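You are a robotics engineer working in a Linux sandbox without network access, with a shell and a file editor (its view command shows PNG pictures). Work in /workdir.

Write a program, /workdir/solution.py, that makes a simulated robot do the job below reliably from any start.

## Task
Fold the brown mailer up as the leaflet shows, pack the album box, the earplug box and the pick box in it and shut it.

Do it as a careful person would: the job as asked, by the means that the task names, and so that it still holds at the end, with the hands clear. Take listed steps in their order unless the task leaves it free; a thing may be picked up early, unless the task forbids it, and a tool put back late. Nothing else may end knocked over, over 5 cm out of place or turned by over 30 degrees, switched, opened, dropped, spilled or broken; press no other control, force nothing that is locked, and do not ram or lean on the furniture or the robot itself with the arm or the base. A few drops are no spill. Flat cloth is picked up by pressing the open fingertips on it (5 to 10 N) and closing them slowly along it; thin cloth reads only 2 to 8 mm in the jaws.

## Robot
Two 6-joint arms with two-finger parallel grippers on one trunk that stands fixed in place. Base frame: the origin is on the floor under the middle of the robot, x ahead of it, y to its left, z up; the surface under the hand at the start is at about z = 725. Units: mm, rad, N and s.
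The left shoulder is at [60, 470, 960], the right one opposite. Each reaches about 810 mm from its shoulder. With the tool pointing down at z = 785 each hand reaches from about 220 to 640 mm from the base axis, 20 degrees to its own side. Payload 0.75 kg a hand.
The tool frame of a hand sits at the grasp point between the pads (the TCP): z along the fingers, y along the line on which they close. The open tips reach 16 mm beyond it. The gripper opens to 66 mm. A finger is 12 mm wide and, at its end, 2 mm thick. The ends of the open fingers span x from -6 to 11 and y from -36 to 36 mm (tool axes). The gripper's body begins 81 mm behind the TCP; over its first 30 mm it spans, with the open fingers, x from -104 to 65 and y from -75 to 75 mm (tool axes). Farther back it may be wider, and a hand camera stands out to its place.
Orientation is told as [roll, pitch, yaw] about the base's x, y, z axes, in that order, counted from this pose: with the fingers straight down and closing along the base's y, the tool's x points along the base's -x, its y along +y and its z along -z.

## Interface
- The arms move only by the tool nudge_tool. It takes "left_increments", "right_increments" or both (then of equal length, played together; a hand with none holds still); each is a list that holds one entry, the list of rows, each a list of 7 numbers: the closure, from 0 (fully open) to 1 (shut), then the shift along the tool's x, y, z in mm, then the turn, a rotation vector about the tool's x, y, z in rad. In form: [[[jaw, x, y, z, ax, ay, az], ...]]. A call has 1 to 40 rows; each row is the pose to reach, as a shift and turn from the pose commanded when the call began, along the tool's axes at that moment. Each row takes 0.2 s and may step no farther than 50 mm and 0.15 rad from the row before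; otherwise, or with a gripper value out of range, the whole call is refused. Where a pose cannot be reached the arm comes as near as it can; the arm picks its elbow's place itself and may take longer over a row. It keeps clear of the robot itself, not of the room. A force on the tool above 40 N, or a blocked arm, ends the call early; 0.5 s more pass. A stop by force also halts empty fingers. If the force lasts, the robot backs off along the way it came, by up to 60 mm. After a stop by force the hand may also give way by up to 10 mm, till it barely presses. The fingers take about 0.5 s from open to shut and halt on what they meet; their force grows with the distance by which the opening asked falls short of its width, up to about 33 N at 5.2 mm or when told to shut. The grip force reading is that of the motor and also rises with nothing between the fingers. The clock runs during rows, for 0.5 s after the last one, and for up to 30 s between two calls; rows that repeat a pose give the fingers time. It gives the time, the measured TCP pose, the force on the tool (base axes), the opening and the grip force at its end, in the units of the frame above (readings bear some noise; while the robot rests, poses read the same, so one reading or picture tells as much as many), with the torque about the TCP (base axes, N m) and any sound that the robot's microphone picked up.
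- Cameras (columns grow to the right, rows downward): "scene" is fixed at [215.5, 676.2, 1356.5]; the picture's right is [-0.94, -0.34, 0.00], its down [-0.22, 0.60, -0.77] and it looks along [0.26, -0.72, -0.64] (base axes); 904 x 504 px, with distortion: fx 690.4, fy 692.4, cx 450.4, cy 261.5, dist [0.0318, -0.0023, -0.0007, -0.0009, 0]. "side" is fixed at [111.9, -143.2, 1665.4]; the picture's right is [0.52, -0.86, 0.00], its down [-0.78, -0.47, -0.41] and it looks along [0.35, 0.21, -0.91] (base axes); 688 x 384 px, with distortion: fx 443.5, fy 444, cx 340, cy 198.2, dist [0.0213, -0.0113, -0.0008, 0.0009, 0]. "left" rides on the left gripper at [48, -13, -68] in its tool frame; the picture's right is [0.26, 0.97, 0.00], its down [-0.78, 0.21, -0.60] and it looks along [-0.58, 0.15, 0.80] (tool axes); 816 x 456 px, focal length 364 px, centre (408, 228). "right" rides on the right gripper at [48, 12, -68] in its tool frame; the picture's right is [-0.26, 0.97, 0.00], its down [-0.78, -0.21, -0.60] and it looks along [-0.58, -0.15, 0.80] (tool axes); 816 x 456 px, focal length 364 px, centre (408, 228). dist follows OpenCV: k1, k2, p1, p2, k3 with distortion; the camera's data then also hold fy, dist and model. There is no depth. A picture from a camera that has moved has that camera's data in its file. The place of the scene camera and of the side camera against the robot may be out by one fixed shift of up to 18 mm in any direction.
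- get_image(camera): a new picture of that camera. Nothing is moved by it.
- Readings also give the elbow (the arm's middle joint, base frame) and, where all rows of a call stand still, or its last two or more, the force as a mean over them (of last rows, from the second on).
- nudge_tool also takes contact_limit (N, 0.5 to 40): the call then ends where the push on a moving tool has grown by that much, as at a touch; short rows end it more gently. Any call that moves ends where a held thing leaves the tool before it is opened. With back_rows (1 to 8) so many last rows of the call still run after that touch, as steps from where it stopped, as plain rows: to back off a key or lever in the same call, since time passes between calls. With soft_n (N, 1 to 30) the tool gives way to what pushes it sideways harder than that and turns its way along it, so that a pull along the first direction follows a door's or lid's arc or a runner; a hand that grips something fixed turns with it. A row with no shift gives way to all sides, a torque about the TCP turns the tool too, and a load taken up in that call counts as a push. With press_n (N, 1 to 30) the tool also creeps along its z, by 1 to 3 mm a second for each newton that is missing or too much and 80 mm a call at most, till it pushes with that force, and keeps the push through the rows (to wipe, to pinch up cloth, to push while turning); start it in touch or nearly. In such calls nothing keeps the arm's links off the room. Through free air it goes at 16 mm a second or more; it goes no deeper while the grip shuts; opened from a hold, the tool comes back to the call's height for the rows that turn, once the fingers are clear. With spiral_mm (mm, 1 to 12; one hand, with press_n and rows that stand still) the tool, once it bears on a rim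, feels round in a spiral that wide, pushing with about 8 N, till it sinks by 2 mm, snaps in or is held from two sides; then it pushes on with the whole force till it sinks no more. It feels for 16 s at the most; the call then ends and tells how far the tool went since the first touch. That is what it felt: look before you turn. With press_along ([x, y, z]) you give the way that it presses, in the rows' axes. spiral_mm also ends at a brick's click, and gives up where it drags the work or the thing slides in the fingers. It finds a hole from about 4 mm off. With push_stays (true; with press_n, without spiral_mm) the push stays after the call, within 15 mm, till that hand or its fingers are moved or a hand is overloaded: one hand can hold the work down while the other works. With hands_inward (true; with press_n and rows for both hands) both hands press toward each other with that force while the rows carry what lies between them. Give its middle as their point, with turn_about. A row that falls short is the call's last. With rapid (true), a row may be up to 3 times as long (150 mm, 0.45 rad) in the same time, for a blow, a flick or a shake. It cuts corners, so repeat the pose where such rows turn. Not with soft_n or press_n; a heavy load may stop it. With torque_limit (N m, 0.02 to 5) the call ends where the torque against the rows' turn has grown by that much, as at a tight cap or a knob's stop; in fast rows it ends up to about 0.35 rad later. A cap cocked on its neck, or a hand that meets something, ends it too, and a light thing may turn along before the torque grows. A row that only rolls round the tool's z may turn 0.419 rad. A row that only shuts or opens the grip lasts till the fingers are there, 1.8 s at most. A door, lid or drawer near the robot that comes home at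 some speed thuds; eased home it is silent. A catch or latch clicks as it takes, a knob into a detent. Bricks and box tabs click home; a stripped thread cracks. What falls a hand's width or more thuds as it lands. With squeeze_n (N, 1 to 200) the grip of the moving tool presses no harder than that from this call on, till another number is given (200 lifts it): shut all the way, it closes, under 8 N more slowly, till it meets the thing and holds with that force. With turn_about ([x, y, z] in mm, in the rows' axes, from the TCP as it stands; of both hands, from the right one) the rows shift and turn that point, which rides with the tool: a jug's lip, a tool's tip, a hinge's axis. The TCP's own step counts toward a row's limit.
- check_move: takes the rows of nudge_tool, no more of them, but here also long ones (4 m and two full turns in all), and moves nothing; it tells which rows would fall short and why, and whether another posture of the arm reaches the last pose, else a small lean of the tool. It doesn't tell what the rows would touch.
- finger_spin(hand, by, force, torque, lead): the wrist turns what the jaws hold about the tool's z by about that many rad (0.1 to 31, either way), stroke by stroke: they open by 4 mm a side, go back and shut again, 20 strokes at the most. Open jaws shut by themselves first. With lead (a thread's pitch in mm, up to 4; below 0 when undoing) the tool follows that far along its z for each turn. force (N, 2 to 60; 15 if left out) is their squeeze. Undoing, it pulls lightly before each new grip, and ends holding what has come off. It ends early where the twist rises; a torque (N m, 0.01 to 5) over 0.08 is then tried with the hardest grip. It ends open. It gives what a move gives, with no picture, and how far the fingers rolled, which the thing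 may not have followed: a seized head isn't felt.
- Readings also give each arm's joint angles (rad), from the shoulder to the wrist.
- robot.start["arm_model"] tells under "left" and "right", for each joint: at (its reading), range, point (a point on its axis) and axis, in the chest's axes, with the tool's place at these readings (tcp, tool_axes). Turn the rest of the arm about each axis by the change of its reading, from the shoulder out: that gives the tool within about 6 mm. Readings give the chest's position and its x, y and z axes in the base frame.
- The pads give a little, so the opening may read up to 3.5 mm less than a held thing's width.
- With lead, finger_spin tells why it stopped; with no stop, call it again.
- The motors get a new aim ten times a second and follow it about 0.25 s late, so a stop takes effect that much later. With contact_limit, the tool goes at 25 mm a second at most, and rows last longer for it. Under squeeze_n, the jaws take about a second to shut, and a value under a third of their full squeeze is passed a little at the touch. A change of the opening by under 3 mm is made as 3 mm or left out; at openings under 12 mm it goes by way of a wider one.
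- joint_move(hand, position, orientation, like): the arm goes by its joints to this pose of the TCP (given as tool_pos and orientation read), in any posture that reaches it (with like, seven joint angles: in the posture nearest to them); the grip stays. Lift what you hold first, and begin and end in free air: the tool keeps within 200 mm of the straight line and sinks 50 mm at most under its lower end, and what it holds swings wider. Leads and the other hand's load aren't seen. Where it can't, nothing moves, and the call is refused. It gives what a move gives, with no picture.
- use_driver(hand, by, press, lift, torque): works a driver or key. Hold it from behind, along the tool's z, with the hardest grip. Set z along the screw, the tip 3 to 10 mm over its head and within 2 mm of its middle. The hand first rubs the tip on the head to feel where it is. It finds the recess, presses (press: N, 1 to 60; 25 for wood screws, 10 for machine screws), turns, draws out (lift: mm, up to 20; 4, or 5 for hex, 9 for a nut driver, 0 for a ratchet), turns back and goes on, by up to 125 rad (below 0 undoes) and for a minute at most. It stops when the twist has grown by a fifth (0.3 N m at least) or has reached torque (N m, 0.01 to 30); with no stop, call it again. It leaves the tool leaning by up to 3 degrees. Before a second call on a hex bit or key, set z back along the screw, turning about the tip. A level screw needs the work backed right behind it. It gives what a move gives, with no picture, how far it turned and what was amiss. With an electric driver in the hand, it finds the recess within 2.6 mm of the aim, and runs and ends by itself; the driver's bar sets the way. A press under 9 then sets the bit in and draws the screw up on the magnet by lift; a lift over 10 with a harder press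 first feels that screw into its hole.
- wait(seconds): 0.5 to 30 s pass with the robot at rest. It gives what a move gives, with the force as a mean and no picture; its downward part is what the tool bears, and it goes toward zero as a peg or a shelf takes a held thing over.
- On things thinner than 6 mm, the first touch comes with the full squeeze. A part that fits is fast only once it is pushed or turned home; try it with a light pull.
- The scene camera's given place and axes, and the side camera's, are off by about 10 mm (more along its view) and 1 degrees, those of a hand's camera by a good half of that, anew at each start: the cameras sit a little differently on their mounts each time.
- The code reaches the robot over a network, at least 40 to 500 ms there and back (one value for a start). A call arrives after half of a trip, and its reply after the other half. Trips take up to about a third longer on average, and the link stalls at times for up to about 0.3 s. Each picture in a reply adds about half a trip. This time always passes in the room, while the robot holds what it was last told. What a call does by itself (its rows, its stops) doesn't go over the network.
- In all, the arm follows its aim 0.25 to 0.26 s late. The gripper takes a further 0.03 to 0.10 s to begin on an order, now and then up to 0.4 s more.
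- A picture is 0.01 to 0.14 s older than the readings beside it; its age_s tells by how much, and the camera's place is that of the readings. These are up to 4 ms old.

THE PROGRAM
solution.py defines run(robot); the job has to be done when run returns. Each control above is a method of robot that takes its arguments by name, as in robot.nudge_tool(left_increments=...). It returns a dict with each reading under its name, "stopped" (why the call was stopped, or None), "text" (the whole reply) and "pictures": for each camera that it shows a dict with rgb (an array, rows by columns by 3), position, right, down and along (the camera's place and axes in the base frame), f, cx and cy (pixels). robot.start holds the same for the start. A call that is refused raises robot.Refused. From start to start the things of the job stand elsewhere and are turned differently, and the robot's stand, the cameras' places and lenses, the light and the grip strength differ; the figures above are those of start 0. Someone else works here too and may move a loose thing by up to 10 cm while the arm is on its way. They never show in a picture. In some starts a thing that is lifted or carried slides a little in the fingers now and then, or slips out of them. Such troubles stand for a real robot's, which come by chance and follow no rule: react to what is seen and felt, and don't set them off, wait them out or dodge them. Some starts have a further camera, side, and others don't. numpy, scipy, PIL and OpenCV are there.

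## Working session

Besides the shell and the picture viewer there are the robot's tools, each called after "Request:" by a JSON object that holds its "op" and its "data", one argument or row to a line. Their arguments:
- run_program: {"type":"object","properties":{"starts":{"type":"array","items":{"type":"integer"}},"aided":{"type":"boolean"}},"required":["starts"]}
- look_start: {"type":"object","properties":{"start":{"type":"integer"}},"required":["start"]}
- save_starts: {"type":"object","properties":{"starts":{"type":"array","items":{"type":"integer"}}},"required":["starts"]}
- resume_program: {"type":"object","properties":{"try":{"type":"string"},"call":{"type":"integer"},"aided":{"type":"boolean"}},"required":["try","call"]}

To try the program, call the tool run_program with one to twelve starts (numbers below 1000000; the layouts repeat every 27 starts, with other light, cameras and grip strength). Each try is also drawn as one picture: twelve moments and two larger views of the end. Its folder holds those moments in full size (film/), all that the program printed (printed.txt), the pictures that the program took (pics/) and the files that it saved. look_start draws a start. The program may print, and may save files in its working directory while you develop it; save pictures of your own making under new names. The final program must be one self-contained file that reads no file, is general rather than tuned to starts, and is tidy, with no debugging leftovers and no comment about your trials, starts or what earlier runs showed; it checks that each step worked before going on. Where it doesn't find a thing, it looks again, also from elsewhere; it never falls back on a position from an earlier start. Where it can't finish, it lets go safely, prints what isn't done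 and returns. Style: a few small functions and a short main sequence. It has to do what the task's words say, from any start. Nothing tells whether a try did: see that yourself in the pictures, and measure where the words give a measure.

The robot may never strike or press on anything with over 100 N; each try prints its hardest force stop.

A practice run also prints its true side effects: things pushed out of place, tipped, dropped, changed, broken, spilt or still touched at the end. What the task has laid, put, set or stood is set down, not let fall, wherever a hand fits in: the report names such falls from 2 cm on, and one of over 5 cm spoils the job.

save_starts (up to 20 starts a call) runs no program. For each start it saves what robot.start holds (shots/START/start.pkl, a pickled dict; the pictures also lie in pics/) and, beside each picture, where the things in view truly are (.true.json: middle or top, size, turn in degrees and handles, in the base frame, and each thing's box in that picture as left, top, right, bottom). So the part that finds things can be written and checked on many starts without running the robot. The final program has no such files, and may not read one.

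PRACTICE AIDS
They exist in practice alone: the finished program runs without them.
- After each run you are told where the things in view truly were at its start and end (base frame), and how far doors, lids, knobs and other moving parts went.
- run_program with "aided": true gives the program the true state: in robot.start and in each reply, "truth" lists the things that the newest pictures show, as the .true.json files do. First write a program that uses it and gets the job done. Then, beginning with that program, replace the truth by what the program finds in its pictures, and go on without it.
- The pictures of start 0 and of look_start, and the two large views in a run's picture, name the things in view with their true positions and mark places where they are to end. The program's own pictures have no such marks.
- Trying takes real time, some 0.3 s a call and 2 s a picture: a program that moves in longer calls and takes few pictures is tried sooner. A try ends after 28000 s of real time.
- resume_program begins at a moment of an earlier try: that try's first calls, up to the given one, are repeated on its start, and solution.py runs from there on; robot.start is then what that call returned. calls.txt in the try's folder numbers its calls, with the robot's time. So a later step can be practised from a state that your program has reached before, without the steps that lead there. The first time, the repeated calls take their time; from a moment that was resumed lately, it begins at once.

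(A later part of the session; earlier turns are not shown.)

```bash
cd /workdir; ls; wc -l src/*.py; cat src/motion.py
```

```text
S.pkl
S1.pkl
an1.py
an2.py
build.py
d1.py
d2.py
design.py
dev.py
dry.py
fit0.py
fit1.py
fit2.py
hist.py
mont.py
path_clear.py
pics
rect.py
rect2.py
runs
shape.py
shots
show.py
solution.py
src
start0
summ.py
   32 src/common.py
  109 src/devlog.py
   46 src/exp1.py
   22 src/exp10.py
   21 src/exp11.py
   23 src/exp12.py
   16 src/exp13.py
   32 src/exp14.py
   17 src/exp15.py
   30 src/exp16.py
   24 src/exp17.py
   42 src/exp18.py
   23 src/exp19.py
   15 src/exp2.py
   34 src/exp3.py
   42 src/exp4.py
   33 src/exp5.py
   26 src/exp6.py
   16 src/exp7.py
   22 src/exp8.py
   19 src/exp9.py
   97 src/kin.py
   33 src/model.py
  147 src/motion.py
  401 src/ops.py
  141 src/vision.py
 1463 total


TIP = 16.0
SAG = np.array([0, 2.25, 2.6, 15, 20, 0]) / 1000
FRICTION = np.array([4.5, 6.0, 10.5, 5.0, 5.0, 7.0]) / 1000
FRICTION_PER_LOAD = np.array([0, 0.85, 0, 0, 0, 0]) / 1000
STIFFNESS = np.array([55.0, 250.0, 220.0, 80.0, 80.0, 30.0])
Step = namedtuple("Step", "p R width push", defaults=[np.zeros(3)])


class Failed(Exception):
    pass


class Arm:
    """One arm. Poses are those of the point between the fingertips, where it really is."""

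    def __init__(self, hand, reply):
        self.hand, self.side = hand, SIDE[hand]
        self.errors = np.zeros(14)
        self.lag = np.zeros((2, 6))
        self.read(reply)
        self.sent = fk(hand, self.q)
        self.goal = Step(*self.pose(), self.width)

    def read(self, reply):
        h = self.hand
        self.q = joints_of(reply, h)
        self.width = reply[h + "_gripper_width"]
        self.force = np.array(reply[h + "_contact_force"])

    def pose(self):
        p, R = true_pose(self.hand, self.q, self.errors)
        return p + TIP * R[:, 2], R

    def joints_for(self, p, R):
        q = ik(self.hand, p - TIP * R[:, 2], R)
        return q - joint_error(self.hand, q, self.errors)

    def aim(self, q, way, push=np.zeros(3)):
        """The joint command that brings the soft joints to q, moving that way, with the fingertips pushing so (N)."""
        load = gravity_torque(self.hand, q)
        axes, points, p, R = chain(self.hand, q)
        strain = np.cross(axes, (p + TIP * R[:, 2] - points) / 1000) @ push / STIFFNESS
        learnt = self.lag.mean(0) + way * (self.lag[1] - self.lag[0]) / 2
        return q - SAG * load + way * (FRICTION + FRICTION_PER_LOAD * abs(load)) + learnt + strain

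    def rows(self, poses):
        """Joint commands, with the jaw's opening, that follow these poses."""
        at, way = (self.joints_for(*self.goal[:2]), self.way) if self.goal.push.any() else (self.q.copy(), np.zeros(6))
        out = []
        for p, R, width, push in poses:
            q = self.joints_for(p, R)
            moves = abs(q - at) > 0.0012
            way = np.where(moves, np.sign(q - at), way)
            at = np.where(moves, q, at)
            out.append((self.aim(q, way, push), width))
        self.way = way
        return out

    def learn(self):
        miss = self.joints_for(*self.goal[:2]) - self.q
        for j in np.flatnonzero(self.way):
            self.lag[int(self.way[j] > 0), j] += 0.3 * np.clip(miss[j], -0.006, 0.006)


def blend(a, b, t):
    return Step(a.p + t * (b.p - a.p), a.R @ rotmat(t * rotvec(a.R.T @ b.R)), a.width + t * (b.width - a.width), a.push + t * (b.push - a.push))


def timed(paths, speed):
    """Cuts paths with equally many waypoints into rows, played together, easing in and out."""
    spans = np.max([[max(np.linalg.norm(b[0] - a[0]), 330 * np.linalg.norm(rotvec(a[1].T @ b[1])), abs(b[2] - a[2]) / 2,
                         np.linalg.norm(b.push - a.push), 0.01)
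                     for a, b in zip(path, path[1:])] for path in paths], axis=0)
    marks = np.r_[0, np.cumsum(spans)]
    step, done, stops = speed / 5, 0.0, []
    while done < marks[-1]:
        left = marks[-1] - done
        done += min(step, max(0.6 * left, 2.0), max(1.5 * done, 0.5 * step))
        stops.append(min(done, marks[-1]))
    at = np.interp(stops, marks, np.arange(len(marks)))
    index = np.minimum(at.astype(int), len(spans) - 1)
    return [[blend(path[i], path[i + 1], a - i) for a, i in zip(at, index)] for path in paths]


class Body:
    """Both arms."""

    def __init__(self, robot):
        self.robot = robot
        self.left, self.right = self.arms = [Arm(hand, robot.start) for hand in SIDE]

    def take(self, reply):
        for arm in self.arms:
            arm.read(reply)
        self.reply = reply
        return reply

    def send(self, commands, **options):
        for first in range(0, len(next(iter(commands.values()))), 40):
            rows = {}
            for arm, command in commands.items():
                p0, R0 = arm.sent
                rows[arm.hand + "_increments"] = [[]]
                for q, width in command[first:first + 40]:
                    arm.sent = p, R = fk(arm.hand, q)
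                    row = [np.clip(1 - width / 66, 0, 1), *(R0.T @ (p - p0)), *rotvec(R0.T @ R)]
                    rows[arm.hand + "_increments"][0].append([round(float(x), 5) for x in row])
            reply = self.take(self.robot.nudge_tool(**rows, **options))
            if reply["stopped"] or "out of reach" in reply["text"]:
                raise Failed("a move ended early: " + str(reply["stopped"] or [t for t in reply["text"].split("\n") if "out of reach" in t]))

    def move(self, paths, speed=100, free=False, hold=0, rest=True, **options):
        """Moves each arm of paths through its waypoints (place, axes, opening)."""
        count = max(map(len, paths.values()))
        poses = timed([[arm.goal, *path, *path[-1:] * (count - len(path))] for arm, path in paths.items()], speed)
        commands = {}
        for arm, path in zip(paths, poses):
            commands[arm] = arm.rows(path + path[-1:] * (1 + hold))
            arm.goal = path[-1]
            if rest:
                commands[arm].append((arm.aim(arm.joints_for(*arm.goal[:2]), arm.way * 0.5, arm.goal.push), arm.goal.width))
        self.send(commands, **options)
        if free:
            for arm in paths:
                arm.learn()

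    def settle(self, arms, rounds=3, within=1.5, gain=1.0):
        """Bears on till the fingertips have got to their goals, as seen from above."""
        extra = {arm: np.zeros(6) for arm in arms}
        for _ in range(rounds):
            misses = {arm: (arm.goal.p - arm.pose()[0]) * [1, 1, not arm.goal.push[2]] for arm in arms}
            if max(map(np.linalg.norm, misses.values())) < within:
                break
            commands = {}
            for arm, miss in misses.items():
                want = arm.joints_for(*arm.goal[:2])
                extra[arm] += gain * np.clip(want - arm.joints_for(arm.goal.p - miss, arm.goal.R), -0.02, 0.02)
                commands[arm] = [(arm.aim(want, arm.way, arm.goal.push) + extra[arm], arm.goal.width)] * 2
            self.send(commands)

    def jump(self, arm, p, R):
        """Goes to a pose by the joints; from then on the commanded pose is known exactly."""
        arm.sent = fk(arm.hand, arm.aim(arm.joints_for(p, R), 0))
        arm.goal = Step(np.array(p, float), R, arm.goal.width)
        self.take(self.robot.joint_move(hand=arm.hand, position=arm.sent[0].tolist(), orientation=R2ori(arm.sent[1]).tolist()))
```

```bash
cd /workdir; cat src/ops.py
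```

```text
FLAT = CARD + 0.2


def way(body, arm, point, axes, width, finger=0, push=(0, 0, 0)):
    """A waypoint in the mailer's frame, told as for the left hand: v counts toward the arm's own side, finger 1 is the one at +v."""
    flip = np.array([1, arm.side, 1])
    yaw, lean, toward = axes
    return at(body.mailer, flip * point, tool(yaw * arm.side, lean, toward * arm.side), width, finger * arm.side, flip * push)


def slack(step, by=(0, 0, 0)):
    return step._replace(p=step.p + by, push=np.zeros(3))


def press(body, arm, spot, axes, width, push, over=60):
    """Sets the fingertips on the card and keeps them pushing."""
    body.move({arm: [way(body, arm, (*spot, z), axes, width) for z in (over, 8)]}, 200, free=True)
    body.move({arm: [way(body, arm, (*spot, FLAT), axes, width, push=f) for f in ((0, 0, 0), push)]}, 50)


def let_go(body, arm, height=40):
    body.move({arm: [slack(arm.goal), slack(arm.goal, (0, 0, height))]}, 150, rest=False)


def face(angles, panel, point, force=0.0):
    """A point on a panel's outer face, and the push that folds the panel from there."""
    place, inside = folded(angles, panel, [(*point, 0), (*point, 1)])
    return place, force * (inside - place)


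def prise(body, arm, u, rim, radius, top):
    """Pushes a fingertip against a flap's rim at v = rim and swings the flap up by it."""
    axes, width = (0, 25, 90), 40

    def on_rim(angle, force, down=0):
        c, s = np.cos(np.radians(angle)), np.sin(np.radians(angle))
        return way(body, arm, (u, rim - radius + radius * c + s, CARD / 2 + radius * s - c), axes, width, 1, (0, -force * c, -force * s - down))
    body.move({arm: [way(body, arm, (u, rim + 7, z), axes, width, 1) for z in (60, 6)]}, 200, free=True)
    body.move({arm: [way(body, arm, (u, rim + 6, 0), axes, width, 1, (0, 0, f)) for f in (0, -3)] + [on_rim(0, 0, 3), on_rim(0, 10, 3)]}, 30, rest=False)
    body.move({arm: [on_rim(a, 10 - a / 15) for a in (4, 8, 12, 20, 30, 40, top)]}, 22, rest=False)
    report(body, "prised", [arm])
    body.move({arm: [slack(arm.goal), slack(arm.goal, rz(body.mailer[3]) @ (0, 25 * arm.side, 8))]}, 120, rest=False)


def under_wall(body, arm, wall, angle):
    """The waypoint with the lower finger under the end of the front or back wall."""
    front = wall == "front"
    place, push = face({wall: angle}, wall, (-104 if front else 104, np.interp(angle, (0, 30, 60), (77, 73, 68))), np.interp(angle, (0, 15, 40), (0, 3.3, 2.6)))
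    axes = (np.clip(angle - 20, 0, 75), np.interp(angle, (0, 90, 130), (53, 55, 42)), 90) if front else (0, np.interp(angle, (0, 30), (53, 60)), 90)
    return way(body, arm, place + (0, 0, 1.5 * (angle < 5)), axes, 60, 1, push + (0, np.interp(angle, (0, 20, 60), (-4, -2, 0)), 0))


def raise_wall(body, arm, wall, top):
    """Slides a finger under the prised ear and swings the wall up."""
    u = -104 if wall == "front" else 104
    body.move({arm: [way(body, arm, (u, 142, z), (0, 53, 90), 60, 1) for z in (35, 4)]}, 150, free=True)
    body.move({arm: [way(body, arm, (u, 110, 2), (0, 53, 90), 60, 1), way(body, arm, (u, 90, 1.5), (0, 53, 90), 60, 1, (0, -1, -1)), under_wall(body, arm, wall, 0)]}, 45, rest=False)
    report(body, "under", [arm])
    for part in np.array_split(np.linspace(0, top, 16)[1:], 3):
        body.move({arm: [under_wall(body, arm, wall, a) for a in part]}, 50, rest=False)
        report(body, f"{wall} {part[-1]:.0f}", [arm])


def behind_lid(body, arm, angle, v=52, force=0.7):
    place, push = face({"back": angle}, "tuck", (232, v), force)
    return way(body, arm, place, (-np.clip(angle, 0, 95), 60, 90), 40, 1, push)


def drag(body, goal):
    """Slides the mailer to another pose under the hands that bear on it."""
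    start, paths = body.mailer, {}
    for arm in body.arms:
        own = rz(start[3]).T @ (arm.goal.p - start[:3])
        poses = np.linspace(start, goal, 6)
        along = np.gradient([placed(pose, own) for pose in poses], axis=0)
        paths[arm] = [Step(placed(pose, own), rz(pose[3] - start[3]) @ arm.goal.R, arm.goal.width, 3.5 * d / max(np.linalg.norm(d), 1) - (0, 0, 6))
                      for pose, d in zip(poses, along)]
    body.move(paths, 60, rest=False)
    body.mailer = goal
    report(body, "dragged", body.arms)
    body.settle(body.arms, within=3)
    report(body, "settled", body.arms)
    body.move({arm: [arm.goal._replace(push=np.array([0, 0, -8.0]))] for arm in body.arms})


def hold_side(body, arm, force=14):
    press(body, arm, (0, 144), (-90, 38, 90), 50, (0, 0, -force))


def on_front(body, arm, z, width, push=0):
    return way(body, arm, (-50.5, 36 + 0.6 * (z - 50), z), (-90, 33, 90), width, 0, (0, 0, -push))


def grip_front(body, arm):
    """Takes the front wall between the fingers and bears down on it."""
    body.move({arm: [on_front(body, arm, z, 50) for z in (105, 50)]}, 200, free=True)
    body.move({arm: [on_front(body, arm, 50, 0)]}, 60, hold=2)
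    body.move({arm: [on_front(body, arm, 50, 0, 12)]})


def leave_front(body, arm):
    body.move({arm: [on_front(body, arm, 50, 0)]})
    body.move({arm: [on_front(body, arm, 50, 30), on_front(body, arm, 50, 31), on_front(body, arm, 110, 30)]}, 150)


def on_ear(body, arm, wall, angle, force=0.0):
    ear = (wall + " ear", 1)
    if wall == "front":
        place, push = face({wall: 90, ear: angle}, ear, (-80, 114), force)
        return way(body, arm, place - (np.interp(angle, (0, 60, 135), (6, 5, 0)), 0, 0), (5, 56, 98), 0, 0, push)
    place, push = face({wall: 86 + 5.5 * force * np.cos(np.radians(angle)), ear: angle}, ear, (73, 114), force)
    return way(body, arm, place + (np.interp(angle, (0, 60, 135), (4, 3, 0)), 0, 0), (-60, 60, np.interp(angle, (0, 90), (95, 110))), 0, 0, push)


def fold_ear(body, arm, wall, dwell=12):
    top = 136 if wall == "front" else 142
    start = on_ear(body, arm, wall, -68)
    body.move({arm: [slack(start, (0, 100 * arm.side, 50)), slack(start, (0, 45 * arm.side, 10)), start]}, 200, free=True)
    for part in np.array_split(np.linspace(-40, top, 14), 1):
        body.move({arm: [on_ear(body, arm, wall, a, 2) for a in part]}, 50, hold=dwell * (part[-1] == top), rest=False)
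    report(body, f"{wall} ear", [arm])
    body.move({arm: [on_ear(body, arm, wall, a) for a in (120, 95, 70)] + [slack(on_ear(body, arm, wall, 70), (0, 55 * arm.side, 20))]}, 120)
    report(body, "free")


def side_angles(outer, rolled):
    top = min(0.75 * rolled, 90)
    return {("outer", 1): outer, ("top", 1): top, ("inner", 1): rolled - top}


def under_side(body, arm, angle, force=0.0):
    place, push = face(side_angles(angle, min(angle, 12) * force), ("inner", 1), (-15, 208), force)
    return way(body, arm, place, (0, 53, 90), 56, 1, push)


def raise_side(body, arm, holder):
    """The holder lifts the mailer so that a finger gets under the side wall's end; that finger swings the wall up."""
    held, turn = holder.goal, rz(body.mailer[3]) @ rx(np.radians(6) * arm.side) @ rz(-body.mailer[3])
    body.move({holder: [slack(held), slack(held, (0, 0, 16))._replace(R=turn @ held.R)],
               arm: [way(body, arm, (-15, 250, z), (0, 53, 90), 56, 1) for z in (50, 5)]}, 150)
    body.move({arm: [way(body, arm, (-15, 208, 4), (0, 53, 90), 56, 1)]}, 100)
    body.move({holder: [slack(held), held], arm: [under_side(body, arm, a) for a in (6, 10)]}, 60, rest=False)
    for part in np.array_split(np.linspace(20, 88, 8), 2):
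        body.move({arm: [under_side(body, arm, a, 1) for a in part]}, 100, rest=False)
    body.move({arm: [under_side(body, arm, a) for a in (70, 45)] + [slack(under_side(body, arm, 45), (0, 55 * arm.side, 0))]}, 200)
    report(body, "side")


def leaning(out, back):
    """The axes of a hand that closes along v and leans to its own side and toward the robot by these angles."""
    R = rx(-np.radians(out)) @ ry(-np.radians(back))
    lean, toward = np.degrees(np.arccos(R[2, 2])), np.degrees(np.arctan2(R[1, 2], R[0, 2]))
    rest = tool(0, lean, toward) @ DOWN
    return np.degrees(rotvec(rest.T @ R)[2]), lean, toward


def rolling(body, arm, outer, rolled, force=2.0):
    """One finger on the inner wall; the hand twists so that the other one ends outside of the outer wall."""
    spot = np.interp(rolled, (30, 110), (0, 10)), np.interp(rolled, (10, 70, 110, 160), (208, 200, 200, 204))
    place, push = face(side_angles(outer, rolled), ("inner", 1), spot, force)
    out = np.interp(rolled, (0, 12, 45, 90, 135, 180), (56, 48, 30, 18, 10, 2))
    width = np.clip((90 - place[1]) / np.cos(np.radians(out)), 0, 64) + np.interp(rolled, (60, 90, 150), (64, 6, 0))
    yaw, lean, toward = leaning(out, np.interp(rolled, (0, 45, 80, 110), (0, 5, 14, 20)))
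    return way(body, arm, place, (yaw - np.interp(rolled, (0, 12, 50), (90, 120, 180)), lean, toward), min(width, 64), 1, push)


def astride(body, arm, z, width, v=80, push=0):
    return way(body, arm, (12, v, z), (-180, 19, 180), width, 0, (0, 0, -push))


def roll_side(body, arm):
    start = rolling(body, arm, 34, 0, 0)
    body.move({arm: [slack(start, (0, 45 * arm.side, -5)), start]}, 200)
    body.move({arm: [rolling(body, arm, *x) for x in [(50, 3), (70, 10), (90, 12)]]}, 90, rest=False)
    report(body, "rolled 12", [arm])
    body.move({arm: [rolling(body, arm, 90, a) for a in (30, 45, 60, 75, 90)]}, 90, rest=False)
    body.move({arm: [rolling(body, arm, 90, a) for a in (105, 120, 135, 150)] + [astride(body, arm, 15, 38, 66)]}, 60, rest=False)
    body.move({arm: [astride(body, arm, 16, 24, 73), astride(body, arm, 18, 9), astride(body, arm, 18, 0)]}, 25, hold=3)
    say(body, "squeezed", arm)


def seat(body, arm):
    for squeeze in (11, 14, 17):
        body.move({arm: [astride(body, arm, 18, 13)]}, 200)
        body.move({arm: [astride(body, arm, 18, 0)]}, 200, hold=3, squeeze_n=squeeze)
        body.move({arm: [astride(body, arm, 16, 0, push=10), astride(body, arm, 8, 0, push=10 + squeeze)]}, 20, hold=3); say(body, "seated", arm)
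        if "click" in body.reply["text"] or globals().get("DRY"):
            break
    body.move({arm: [astride(body, arm, 7, 0, push=10)]}, 200, squeeze_n=200)


def leave_side(body, arm):
    body.move({arm: [astride(body, arm, 8, 0), astride(body, arm, 10, 30)]}, 100)
    body.move({arm: [slack(arm.goal, rz(body.mailer[3]) @ (-26, 0, 74)), slack(arm.goal, rz(body.mailer[3]) @ (-34, 50 * arm.side, 100))]}, 200); say(body, "off", arm)


def inside_lid(body, arm, angle, force=0.0):
    place, push = face({"back": 89, "lid": angle}, "lid", (190, 50), -force)
    return way(body, arm, place, (-90, 55, 158), 0, 0, push)


def open_lid(body, arm, top=-62):
    first = inside_lid(body, arm, 22)
    body.move({arm: [slack(first, (-40, 60 * arm.side, 0)), first]}, 200)
    body.move({arm: [inside_lid(body, arm, a, 1) for a in np.linspace(5, top, 6)]}, 80, hold=8, rest=False); report(body, "opened", [arm])
    body.move({arm: [inside_lid(body, arm, a) for a in np.linspace(top, 0, 4)] + [slack(first, (-30, 110 * arm.side, 0))]}, 150); report(body, "free")


# back wall, lid, v of the fingertips on the lid, tool axes, push
BACK_PATH = [(58, 0, 62, (0, 60, 54), 0), (75, 0, 62, (0, 60, 50), 1), (100, 0, 50, (0, 55, 42), 2), (120, 0, 30, (0, 45, 35), 2),
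             (135, 0, 20, (0, 35, 30), 3), (144, 0, 20, (0, 30, 30), 4.5), (152, -13, 20, (0, 28, 30), 7)]


def on_back(body, arm, back, lid, v, axes, force):
    place, push = face({"back": back, "lid": lid}, "lid", (131, v), force)
    return way(body, arm, place, axes, 0, 0, push)


def fold_back(body, arm):
    out = rz(body.mailer[3]) @ (0, arm.side, 0)
    first = behind_lid(body, arm, 19, 52, 0)
    body.move({arm: [slack(first, 120 * out + (-60, 0, 50)), slack(first, 50 * out), first]}, 200, free=True)
    body.move({arm: [behind_lid(body, arm, a) for a in np.linspace(20, 142, 9)]}, 130, hold=10, rest=False); report(body, "tuck", [arm])
    back = [behind_lid(body, arm, a, force=0) for a in np.linspace(142, 78, 6)]
    body.move({arm: back + [slack(back[-1], 95 * out)]}, 200); report(body, "free")
    path = [on_back(body, arm, *x) for x in BACK_PATH]
    body.move({arm: [slack(path[0], 100 * out + (0, 0, 25)), slack(path[0], 40 * out), path[0]]}, 200); report(body, "behind", [arm])
    body.move({arm: path[1:4]}, 80, rest=False); report(body, "120", [arm])
    body.move({arm: path[4:6]}, 60, rest=False); report(body, "144", [arm])
    body.move({arm: path[6:]}, 50, hold=15, rest=False); report(body, "152", [arm])
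    back = [slack(step) for step in path[:0:-1]]
    body.move({arm: back + [slack(back[-1], 100 * out + (0, 0, 25))]}, 150); report(body, "free")


def stand_back(body, arm):
    """Pushes the back wall upright again."""
    out = rz(body.mailer[3]) @ (0, arm.side, 0)
    path = [on_back(body, arm, back, 4, 62, (0, 60, toward), force) for back, toward, force in ((64, 54, 0), (78, 50, 0.5), (86.5, 46, 1))]
    aside = [slack(path[0], 185 * out + (-45, 0, 25)), slack(path[0], 120 * out + (0, 0, 25))]
    body.move({arm: aside + [slack(path[0], 40 * out), path[0]]}, 200)
    body.move({arm: path[1:]}, 80, hold=10, rest=False); report(body, "stood", [arm])
    body.move({arm: [slack(path[1]), slack(path[0], 30 * out), *aside[::-1]]}, 150); report(body, "free")


def joints(arm, step):
    return ik(arm.hand, step.p - TIP * step.R[:, 2], step.R)


def travel(body, goals, speed=225):
    """Takes hands through free air to these waypoints, by their joints."""
    paths = {}
    for arm, goal in goals.items():
        poses = [fk(arm.hand, q) for q in np.linspace(joints(arm, arm.goal), joints(arm, goal), 13)[1:]]
        paths[arm] = [Step(p + TIP * R[:, 2], R, goal.width) for p, R in poses]
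    body.move(paths, speed, free=True)


def ease(arm, step):
    """How far (roughly in degrees) a pose is from the arm's limits and from a straight wrist."""
    q = joints(arm, step)
    spare = UPPER_ARM @ UPPER_ARM
    reach = np.sqrt(spare) + FOREARM - np.linalg.norm(step.p - (TIP + HAND) * step.R[:, 2] - shoulder(arm.hand))
    return min(reach, np.degrees(min(q[4] - 0.1, *(q - JOINT_RANGE[:, 0]), *(JOINT_RANGE[:, 1] - q))))


BOXES = {"earplug": (80, 48, 16), "pick": (70, 45, 16), "album": (95, 50, 16)}
GRIP_HEIGHT = 6.0


def grasp_for(arm, pose, holds):
    """The first of these holds (yaw, lean) that is easy to reach, with the open fingers astride of a box."""
    options = [(at(pose + [0, 0, 0, turn], (0, 0, GRIP_HEIGHT), tool(*hold, 180), 66), hold) for hold in holds for turn in (0, np.pi)]
    return max(options, key=lambda o: min(ease(arm, o[0]), ease(arm, slack(o[0], (0, 0, 100))), 15))


def take(body, arm, name, pose):
    grasp, hold = grasp_for(arm, pose, [(0, 0), (0, 20)] if name == "album" else [(180, 10), (180, 17), (180, 25), (0, 25)])
    travel(body, {arm: slack(grasp, (0, 0, 110))})
    body.move({arm: [slack(grasp, (0, 0, 25)), grasp]}, 150, free=True)
    body.move({arm: [grasp._replace(width=0.0)]}, 200, hold=3, squeeze_n=15); say(body, f"took {hold}", arm)
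    body.move({arm: [slack(arm.goal, (0, 0, 110))]}, 150)
    return hold


def put_in(body, arm, name, hold, level):
    """Sets the held box down in the tray, on so many others."""
    height = CARD + 16 * level + GRIP_HEIGHT + 2
    if name == "album":
        R, spot = ry(np.radians(-9)) @ tool(-90 * arm.side, hold[1], 90 * arm.side), np.array([6, 0, height + 6])
    else:
        lean = 22 if hold[0] == 0 else min(hold[1], 12)
        R, spot = tool(hold[0], lean, 180), np.array([4, 0, height + 40 * np.sin(np.radians(hold[1] - lean))])
    path = [at(body.mailer, (spot[0] - back, 0, z), R, 0) for back, z in ((6, 110), (0, 80), (0, spot[2] + 8), (0, spot[2]))]
    aside = slack(path[0], (-20, 230 * arm.side, 10))
    travel(body, {arm: aside})
    body.move({arm: path[:2]}, 150, free=True)
    body.move({arm: path[2:]}, 60); report(body, "down", [arm])
    width = BOXES[name][1] + 7.0
    body.move({arm: [path[-1]._replace(width=width)]}, 400, hold=2)
    body.move({arm: [step._replace(width=width) for step in path[::-1] + [aside]]}, 120); report(body, "out", [arm])


def on_side(body, arm, z, width, push=0):
    return way(body, arm, (-17 - 0.4 * (z - 58), 80, z), (-180, 25, 180), width, 0, (0, 0, -push))


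def grip_side(body, arm):
    travel(body, {arm: slack(on_side(body, arm, 100, 36), (0, 110 * arm.side, 10))})
    body.move({arm: [on_side(body, arm, z, 36) for z in (100, 58)]}, 150, free=True)
    body.move({arm: [on_side(body, arm, 58, 0)]}, 200, hold=3, squeeze_n=8)
    body.move({arm: [on_side(body, arm, 58, 0, 4)]}); say(body, "holding", arm)


def release_side(body, arm):
    body.move({arm: [on_side(body, arm, 58, 0), on_side(body, arm, 58, 30), on_side(body, arm, 58, 31), on_side(body, arm, 100, 30)]}, 150)
    body.move({arm: [slack(arm.goal, (-10, 130 * arm.side, 10))]}, 200, squeeze_n=200)


WING = ("wing", 1)


def on_flap(body, arm, hold, lid, angle, width, out=0, down=0):
    """The fingers astride of one of the lid's flaps."""
    flap, spot, bearing, sign = hold
    toward = np.cos(np.radians(bearing)), np.sin(np.radians(bearing)), 0
    points = folded({"back": 89, "lid": lid, flap: angle}, flap, np.array([(0, 0, 0), toward, (0, 0, 1)]) + (*spot, CARD / 2)) * [1, arm.side, 1]
    y, z = (points[2] - points[0]) * arm.side * sign, points[0] - points[1]
    return at(body.mailer, points[0] - out * z, np.c_[np.cross(y, z), y, z], width, 0, (0, 0, -down))


WING_HOLD, DRIVING_HOLD, TUCK_HOLD = (WING, (176, 114), 30, -1), (WING, (179, 107), 20, -1), ("tuck", (254, 54), 72, 1)


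def pinch_flap(body, arm, hold, lid):
    first = on_flap(body, arm, hold, lid, 0, 66, 45)
    travel(body, {arm: slack(first, (-30, 50 * arm.side, 0))})
    body.move({arm: [first, on_flap(body, arm, hold, lid, 0, 66)]}, 150, free=True)
    body.move({arm: [on_flap(body, arm, hold, lid, 0, 0)]}, 80, hold=2, squeeze_n=200); say(body, "pinched", arm)


def fold_flap(body, arm, hold, lid, held, top):
    body.move({arm: [on_flap(body, arm, hold, np.interp(a, (0, 45), (lid, held)), a, 0) for a in np.linspace(0, top, 9)]}, 200, hold=8); report(body, "folded", [arm])
    body.move({arm: [on_flap(body, arm, hold, held, a, 0) for a in np.linspace(top, top - 48, 5)]}, 200)


def release_flap(body, arm, width=24, out=55):
    opened = slack(arm.goal)._replace(width=width)
    body.move({arm: [opened, slack(opened, -out * opened.R[:, 2])]}, 120); report(body, "free")


def on_wing(body, arm, lid, angle, r, force=0.0):
    place, push = face({"back": 89, "lid": lid, WING: angle}, WING, (179, 72 + r), force)
    return way(body, arm, place, (0, 58, 90), 0, 0, push)


def wings_in(body, driver, pusher, start):
    def both(rows):
        return {driver: [on_flap(body, driver, DRIVING_HOLD, lid, 52 + 44 * t, 0, down=down) for lid, t, down in rows],
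                pusher: [on_wing(body, pusher, lid, 62 + 37 * t, 33, 2 * t) for lid, t, down in rows]}
    first = on_wing(body, pusher, start, 35, 36)
    travel(body, {pusher: slack(first, (0, 50 * pusher.side, 0))})
    body.move({pusher: [first, on_wing(body, pusher, start, 58, 34)]}, 100, free=True)
    body.move(both([(start, t, 4) for t in (0, 0.3, 0.6, 1)]), 100, hold=2, rest=False); report(body, "pressed", body.arms)
    body.move(both([(a, 1, 4) for a in np.linspace(start, 10, 4)]), 100, rest=False); report(body, "lid 10", body.arms)
    body.move(both([(a, 1, 3) for a in (20, 28)]), 80, rest=False); report(body, "lid 28", body.arms)
    body.move(both([(a, 1, 2) for a in (36, 44)]), 80, hold=2, rest=False); report(body, "lid 44", body.arms)
    body.move({pusher: [slack(pusher.goal, (0, 70 * pusher.side, 10))], driver: [on_flap(body, driver, DRIVING_HOLD, 44, 90, 0, down=2)]}, 100); report(body, "in")


def on_lid(body, arm, angle, h, force=0.0, over=0.0):
    place, push = face({"back": 89, "lid": angle}, "lid", (120 + h, 25), 1)
    return way(body, arm, place - over * push, (0, 35, 60), 0, 0, force * push)


def before_tuck(body, arm, lid, tuck, force=0.0, over=0.0):
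    place, push = face({"back": 89, "lid": lid, "tuck": tuck}, "tuck", (259, 5), 1)
    return way(body, arm, place - over * push, (0, 54, 180), 0, 0, force * push)


def shut(body):
    L, R = body.arms
    pinch_flap(body, L, TUCK_HOLD, 44)
    release_flap(body, R, 20, 75)
    travel(body, {R: slack(on_lid(body, R, 44, 32, over=20), (-40, -110, 50))})
    body.move({R: [on_lid(body, R, 44, 32, over=20), on_lid(body, R, 44, 32, over=1)]}, 100, free=True); report(body, "on lid", [R])
    fold_flap(body, L, TUCK_HOLD, 44, 44, 98)
    release_flap(body, L)
    checkpoint(body, "tuck")
    first = before_tuck(body, L, 42, 48, over=25)
    travel(body, {L: slack(first, (-10, 90, 25))})
    travel(body, {L: first}, 120)
    body.move({L: [before_tuck(body, L, 44, a, 2) for a in (48, 60, 72, 85)]}, 40, rest=False); report(body, "tuck 85", [L])
    body.move({L: [before_tuck(body, L, 44, a, 2.5) for a in (100, 112, 123)], R: [on_lid(body, R, 44, 32, 2)]}, 40, hold=3, rest=False); report(body, "tuck 123", [L])
    body.move({L: [before_tuck(body, L, a, 120, 2) for a in (50, 56)], R: [on_lid(body, R, a, 34, 4) for a in (51, 58)]}, 30, hold=3, rest=False); report(body, "entered", [L, R])
    stop = way(body, L, (-51.5, 5, 60), (0, 54, 180), 0)
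    body.move({L: [slack(L.goal, (-22, 0, 6)), slack(stop, (-8, 0, 0)), stop]}, 60); report(body, "left", [R])
    body.move({R: [on_lid(body, R, a, h, 4) for a, h in ((66, 40), (74, 48), (82, 56), (91, 64))]}, 40, hold=3); say(body, "down", R)
    body.move({R: [on_lid(body, R, 92, 66, 6)]}, 40, hold=8); say(body, "pressed", R)
    body.move({R: [on_lid(body, R, 90, 66, over=10), slack(on_lid(body, R, 90, 66, over=70), (0, -120, 0))], L: [slack(stop, (-15, 0, 10)), slack(stop, (-15, 30, 70))]}, 100); report(body, "shut")
```

```bash
cd /workdir; cat src/kin.py src/model.py src/common.py src/vision.py
```

```text
from collections import namedtuple

import numpy as np
import cv2
from scipy.spatial.transform import Rotation as Rot

SIDE = {"left": 1.0, "right": -1.0}
DOWN = np.diag([-1.0, 1.0, -1.0])
UPPER_ARM, FOREARM, HAND = np.array([59.55, 0.0, 300.0]), 300.0, 199.7
JOINT_RANGE = np.array([[-3.05, 3.05], [-1.81, 1.22], [0.035, 3.1], [-3.05, 3.05], [-1.83, 2.19], [-3.05, 3.05]])


def rx(a):
    c, s = np.cos(a), np.sin(a)
    return np.array([[1, 0, 0], [0, c, -s], [0, s, c]])


def ry(a):
    c, s = np.cos(a), np.sin(a)
    return np.array([[c, 0, s], [0, 1, 0], [-s, 0, c]])


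def rz(a):
    c, s = np.cos(a), np.sin(a)
    return np.array([[c, -s, 0], [s, c, 0], [0, 0, 1]])


def rotvec(R):
    return cv2.Rodrigues(np.ascontiguousarray(R, float))[0].ravel()


def rotmat(w):
    return cv2.Rodrigues(np.asarray(w, float))[0]


def ori2R(o):
    return Rot.from_euler("xyz", o).as_matrix() @ DOWN


def R2ori(R):
    return Rot.from_matrix(R @ DOWN.T).as_euler("xyz")


def shoulder(hand):
    return np.array([60.0, 470.0 * SIDE[hand], 960.0])


def joints_of(reply, hand):
    q, s = reply[hand + "_joint angles"], -SIDE[hand]
    return np.array([s * q[0], q[1], q[3], s * q[4], q[5], s * q[6]])


def chain(hand, q):
    """Joint axes, points on them, and the tool's place and axes."""
    R0 = rz(q[0]); R1 = R0 @ ry(q[1]); R2 = R1 @ ry(q[2]); R3 = R2 @ rz(q[3]); R4 = R3 @ ry(q[4]); R = R4 @ rz(q[5])
    s = shoulder(hand); e = s + R1 @ UPPER_ARM; w = e + FOREARM * R2[:, 2]
    axes = np.array([R0[:, 2], R0[:, 1], R0[:, 1], R2[:, 2], R3[:, 1], R[:, 2]])
    return axes, np.array([s, s, e, w, w, w]), w + HAND * R[:, 2], R


def fk(hand, q):
    return chain(hand, q)[2:]


def ik(hand, p, R):
    w = p - HAND * R[:, 2] - shoulder(hand)
    a = np.linalg.norm(UPPER_ARM); lean = np.arctan2(UPPER_ARM[0], UPPER_ARM[2])
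    r, d = np.hypot(w[0], w[1]), np.linalg.norm(w)
    c = (d * d - a * a - FOREARM ** 2) / (2 * a * FOREARM)
    bend = np.arccos(np.clip(c, -1, 1))
    q0 = np.arctan2(w[1], w[0])
    q1 = np.arctan2(r, w[2]) - np.arctan2(FOREARM * np.sin(bend), a + FOREARM * np.cos(bend)) - lean
    q2 = bend + lean
    W = (rz(q0) @ ry(q1 + q2)).T @ R
    return np.array([q0, q1, q2, np.arctan2(W[1, 2], W[0, 2]), np.arccos(np.clip(W[2, 2], -1, 1)), np.arctan2(W[2, 1], -W[2, 0])])


def gravity_torque(hand, q):
    """Rough torque (N m) that the arm's own weight puts on each joint."""
    axes, at, _, R = chain(hand, q)
    links = [((at[1] + at[2]) / 2, 0.8, 2), ((at[2] + at[3]) / 2, 1.2, 4), (at[3] + R @ [-15, 0, 95], 0.85, 6)]
    torque = np.zeros(6)
    for centre, mass, n in links:
        arm = (centre - at[:n]) / 1000
        torque[:n] += 9.81 * mass * (axes[:n, 1] * arm[:, 0] - axes[:n, 0] * arm[:, 1])
    return torque


def true_pose(hand, q, errors):
    """The TCP's real pose at the joint readings q, given the joints' offsets and the links' sag."""
    return fk(hand, q + joint_error(hand, q, errors))


def joint_error(hand, q, errors):
    e = errors[:6].copy()
    e[1:3] += errors[6:8] * gravity_torque(hand, q)[1:3]
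    return e


def mirrored(half):
    return np.vstack([half, np.array(half)[::-1] * [1, -1]])


# panel: parent, a point of the crease, the way that the panel lies from it, outline (u, v on the flat blank)
PANELS = {
    "base": (None, (0, 0), (1, 0), mirrored([(-49, 83), (49, 83)])),
    "front": ("base", (-49, 0), (-1, 0), mirrored([(-119.5, 10), (-119.5, 80), (-49, 80)])),
    "back": ("base", (49, 0), (1, 0), mirrored([(49, 80), (120, 80)])),
    "lid": ("back", (120, 0), (1, 0), mirrored([(120, 72), (214.4, 72)])),
    "tuck": ("lid", (214.4, 0), (1, 0), mirrored([(214.4, 67.4), (257, 67.4), (265.3, 65.8), (272.6, 61.1), (277.5, 53.9), (279.2, 45.3)]))}
for _s in (1, -1):
    for _name, _parent, _v, _outline in [
            ("front ear", "front", 80, [(-117.5, 80), (-116.4, 99.5), (-102, 124.7), (-56, 124.7), (-52, 120.7), (-52, 80)]),
            ("back ear", "back", 80, [(52, 80), (52, 120.7), (56, 124.7), (102, 124.7), (116.4, 99.5), (117.5, 80)]),
            ("wing", "lid", 72, [(122, 72), (124.3, 82.8), (127.5, 92.9), (133, 103), (140.9, 113.6), (150.6, 123.8), (162.7, 133.8), (186, 133.8), (207.4, 72)]),
            ("outer", "base", 83, [(-50.5, 83), (-50.5, 154.4), (50.5, 154.4), (50.5, 83)]),
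            ("top", ("outer", _s), 154.4, [(-46.5, 154.4), (-46.5, 161), (46.5, 161), (46.5, 154.4)]),
            ("inner", ("top", _s), 161, [(-46.5, 161), (-43.4, 229.9), (43.4, 229.9), (46.5, 161)])]:
        PANELS[_name, _s] = (_parent, (0, _v * _s), (0, _s), (np.array(_outline) * [1, _s])[::_s])


def folded(angles, panel, points):
    """Where points of the flat blank's panel (u, v, height over the table) get to when the creases have these angles (degrees)."""
    points = np.asarray(points, float)
    while panel != "base":
        parent, crease, way, _ = PANELS[panel]
        pivot = np.array([*crease, CARD / 2])
        points = (points - pivot) @ rotmat(np.radians(angles.get(panel, 0)) * np.array([way[1], -way[0], 0])).T + pivot
        panel = parent
    return points


def tool(yaw=0.0, lean=0.0, toward=0.0):
    """Tool axes: turned by yaw about the vertical, then leant by lean so that the body moves toward that compass direction (degrees)."""
    yaw, lean, toward = np.radians([yaw, lean, toward])
    return rotmat(lean * np.array([-np.sin(toward), np.cos(toward), 0])) @ rz(yaw) @ DOWN


def at(pose, point, axes, width, finger=0, push=(0, 0, 0)):
    """The waypoint that puts one fingertip (finger +1 or -1 along the tool's y; 0: the middle) on a point of the mailer's frame."""
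    R = rz(pose[3]) @ axes
    return Step(placed(pose, point) - R @ [4, finger * width / 2, 0], R, float(width), rz(pose[3]) @ push)


SURVEY = [((-10, 125, 120), (-90, 0, 0)), ((-20, 130, 130), (-80, 25, 110)), ((-30, 110, 130), (-10, 0, 0)), ((0, 100, 130), (0, 25, 80)),
          ((50, 110, 130), (-120, 15, 20)), ((30, 160, 150), (-90, 12, -90))]


def survey(body, pose):
    views = []
    for arm in body.arms:
        s = arm.side
        park = arm.goal
        for k, ((u, v, z), (yaw, lean, toward)) in enumerate(SURVEY):
            body.move({arm: [at(pose, (u, v * s, z), tool(yaw * s, lean, toward * s), 66)]}, 150, free=True)
            view = look(body, arm.hand)
            view.edges = match_blank(view, pose, (40, 30, 20, 10, 5, 3, 3) if k == 0 else (20, 10, 5, 3, 3))
            views.append(view)
            pose, miss = calibrate(body.arms, views, pose)
            report(body, f"survey {len(view.edges[0])} {miss:.2f}", pose)
        body.move({arm: [park]}, 180)
    return pose


from scipy.optimize import least_squares

TABLE_Z, CARD = 725.0, 2.8
OUTLINE = np.array([(-119.5, 10), (-119.5, 80), (-117.5, 80), (-116.4, 99.5), (-102, 124.7), (-56, 124.7), (-52, 120.7), (-52, 87),
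                    (-50.5, 87), (-50.5, 154.2), (-46.5, 154.2), (-43.4, 229.9), (-10, 229.9), (-8, 232.7), (8, 232.7), (10, 229.9), (43.4, 229.9),
                    (46.5, 154.2), (50.5, 154.2), (50.5, 87), (52, 87), (52, 120.7), (56, 124.7), (102, 124.7), (116.4, 99.5), (117.5, 80),
                    (119.5, 80), (122, 71.6), (124.3, 82.8), (127.5, 92.9), (133, 103), (140.9, 113.6), (150.6, 123.8), (162.7, 133.8), (186, 133.8),
                    (207.4, 73.6), (213.7, 73.8), (214.8, 67.4), (257, 67.4), (265.3, 65.8), (272.6, 61.1), (277.5, 53.9), (279.2, 45.3), (279.2, 0)])
OUTLINE = np.vstack([OUTLINE, OUTLINE[-2::-1] * [1, -1]])
HAND_CAMERA = {h: (np.array([47.6, -12.7 * s, -67.5]), np.array([[0.256 * s, 0.967, 0], [-0.776, 0.2055 * s, -0.5965], [-0.5765, 0.1527 * s, 0.8027]]))
               for h, s in SIDE.items()}


class View:
    """A picture with its camera's place c and axes R (rows: right, down, along)."""

    def __init__(self, picture, arm=None):
        self.rgb, self.arm = picture["rgb"], arm
        self.smooth = cv2.GaussianBlur(self.rgb.astype(np.float32), (0, 0), 0.8) + 1
        self.focal = np.array([picture["f"], picture.get("fy", picture["f"])])
        self.centre = np.array([picture["cx"], picture["cy"]])
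        self.dist = np.array(picture.get("dist", np.zeros(5)))
        self.c, self.R = np.array(picture["position"], float), np.array([picture[k] for k in ("right", "down", "along")])
        if arm:
            self.q = arm.q.copy()
            self.place(arm.errors)

    def place(self, errors):
        p, R = true_pose(self.arm.hand, self.q, errors)
        at, axes = HAND_CAMERA[self.arm.hand]
        self.c, self.R = p + R @ (at + errors[8:11]), axes @ rotmat(errors[11:14]) @ R.T

    def project(self, points):
        local = (points - self.c) @ self.R.T
        depth = np.maximum(local[..., 2], 5.0)
        x, y = local[..., 0] / depth, local[..., 1] / depth
        if self.dist.any():
            k1, k2, p1, p2, k3 = self.dist
            r2 = np.minimum(x * x + y * y, 2.0)
            g = 1 + r2 * (k1 + r2 * (k2 + r2 * k3))
            x, y = x * g + 2 * p1 * x * y + p2 * (r2 + 2 * x * x), y * g + p1 * (r2 + 2 * y * y) + 2 * p2 * x * y
        return np.stack([x, y], -1) * self.focal + self.centre

    def sees(self, pixels, margin=3):
        return np.all((pixels > margin) & (pixels < np.array(self.rgb.shape[1::-1]) - margin), axis=-1)

    def sample(self, pixels, image=None):
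        return cv2.remap(self.smooth if image is None else image, pixels.astype(np.float32), None, cv2.INTER_LINEAR)


def placed(pose, points):
    """Points of a thing's own frame in the base frame; pose is x, y, z and the turn about z."""
    return np.asarray(points, float) @ rz(pose[3]).T + pose[:3]


def rim_samples(polygon, step):
    points, outward = [], []
    for a, b in zip(polygon, polygon[1:]):
        length = np.linalg.norm(b - a)
        if length > 7:
            for t in np.linspace(2.5 / length, 1 - 2.5 / length, int(length / step) + 1):
                points.append([*(a + t * (b - a)), 0])
                outward.append([(a - b)[1] / length, (b - a)[0] / length, 0])
    return np.array(points), np.array(outward)


RIM, RIM_OUT = rim_samples(OUTLINE, 5)


def blank_edges(view, pose, radius):
    """Finds the flat blank's rim within radius pixels of where it is expected: points, their normals and places in the picture."""
    out = RIM_OUT @ rz(pose[3]).T
    faces_camera = ((view.c - placed(pose, RIM)) * out).sum(1) > 0
    own = RIM + np.outer(~faces_camera, [0, 0, CARD])
    points = placed(pose, own)
    at = view.project(points)
    along = view.project(points + np.cross(out, [0, 0, 1])) - at
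    normal = along[:, ::-1] * [-1, 1] / (np.linalg.norm(along, axis=1)[:, None] + 1e-9)
    normal *= np.sign(((view.project(points + out) - at) * normal).sum(1))[:, None]
    steps = np.arange(-radius - 7, radius + 7.01, 0.5)
    colour = view.sample(at[:, None] + steps[:, None] * normal[:, None]) + 1
    rise = colour[:, 16:-12, 2] - colour[:, 12:-16, 2]
    inner, outer = colour[:, :-28], colour[:, 24:-4]
    brown_to_pale = (np.log(inner[..., 0] / inner[..., 2] * outer[..., 2] / outer[..., 0]) > 0.2) & (inner[..., 0] > 0.4 * outer[..., 0]) & (outer[..., 2] > inner[..., 2])
    score = rise * brown_to_pale * np.exp(-0.5 * (steps[14:-14] / radius) ** 2)
    i, j = np.arange(len(at)), np.clip(score.argmax(1), 1, rise.shape[1] - 2)
    fine = np.clip(0.5 * (rise[i, j - 1] - rise[i, j + 1]) / np.minimum(rise[i, j - 1] - 2 * rise[i, j] + rise[i, j + 1], -1e-3), -1, 1)
    found = at + normal * (steps[14:-14][j] + 0.5 * fine)[:, None]
    good = (score[i, j] > 8) & view.sees(at) & view.sees(found) & ((points - view.c) @ view.R[2] > 20)
    return own[good], normal[good], found[good]


def edge_misses(view, pose, edges):
    own, normal, found = edges
    return ((view.project(placed(pose, own)) - found) * normal).sum(1)


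def match_blank(view, pose, radii):
    """Lets the camera's pose float till the blank's rim fits the picture, and returns the rim as found."""
    for radius in radii:
        edges, c, R = blank_edges(view, pose, radius), view.c, view.R

        def misses(x):
            view.c, view.R = c + x[3:], R @ rotmat(x[:3] / 300)
            return np.r_[edge_misses(view, pose, edges), x * 0.02]
        miss = misses(least_squares(misses, np.zeros(6), loss="cauchy", f_scale=max(radius / 6, 0.5), max_nfev=20).x)
    return tuple(e[abs(miss[:-6]) < 1.2] for e in edges)


ERROR_SPREAD = np.array([0.02, 0.015, 0.015, 0.04, 0.04, 0.04, 0.001, 0.002, 4, 4, 8, 0.008, 0.008, 0.008])


def calibrate(arms, views, pose):
    """Fits the arms' errors and the blank's pose to the rims found in the views."""
    def unpack(x):
        return np.array([pose[0] + x[0], pose[1] + x[1], TABLE_Z + x[2], pose[3] + x[3] / 200]), dict(zip(arms, x[4:].reshape(2, -1) * ERROR_SPREAD))

    def misses(x):
        where, errors = unpack(x)
        out = [x[4:], x[:4] / [20, 20, 0.5, 20]]
        for view in views:
            view.place(errors[view.arm])
            out.append(0.5 * edge_misses(view, where, view.edges))
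        return np.concatenate(out)
    x = np.r_[np.zeros(4), *[arm.errors / ERROR_SPREAD for arm in arms]]
    for loss in ("linear", "soft_l1"):
        x = least_squares(misses, x, loss=loss, f_scale=2, max_nfev=8).x
    where, errors = unpack(x)
    for arm in arms:
        q = arm.joints_for(*arm.goal[:2])
        arm.errors = errors[arm]
        p, R = true_pose(arm.hand, q, arm.errors)
        arm.goal = arm.goal._replace(p=p + TIP * R[:, 2], R=R)
    return where, 2 * np.sqrt(np.mean(misses(x)[len(x):] ** 2))


def look(body, camera):
    arm = {a.hand: a for a in body.arms}.get(camera)
    return View(body.robot.get_image(camera=camera)["pictures"][camera], arm)
```

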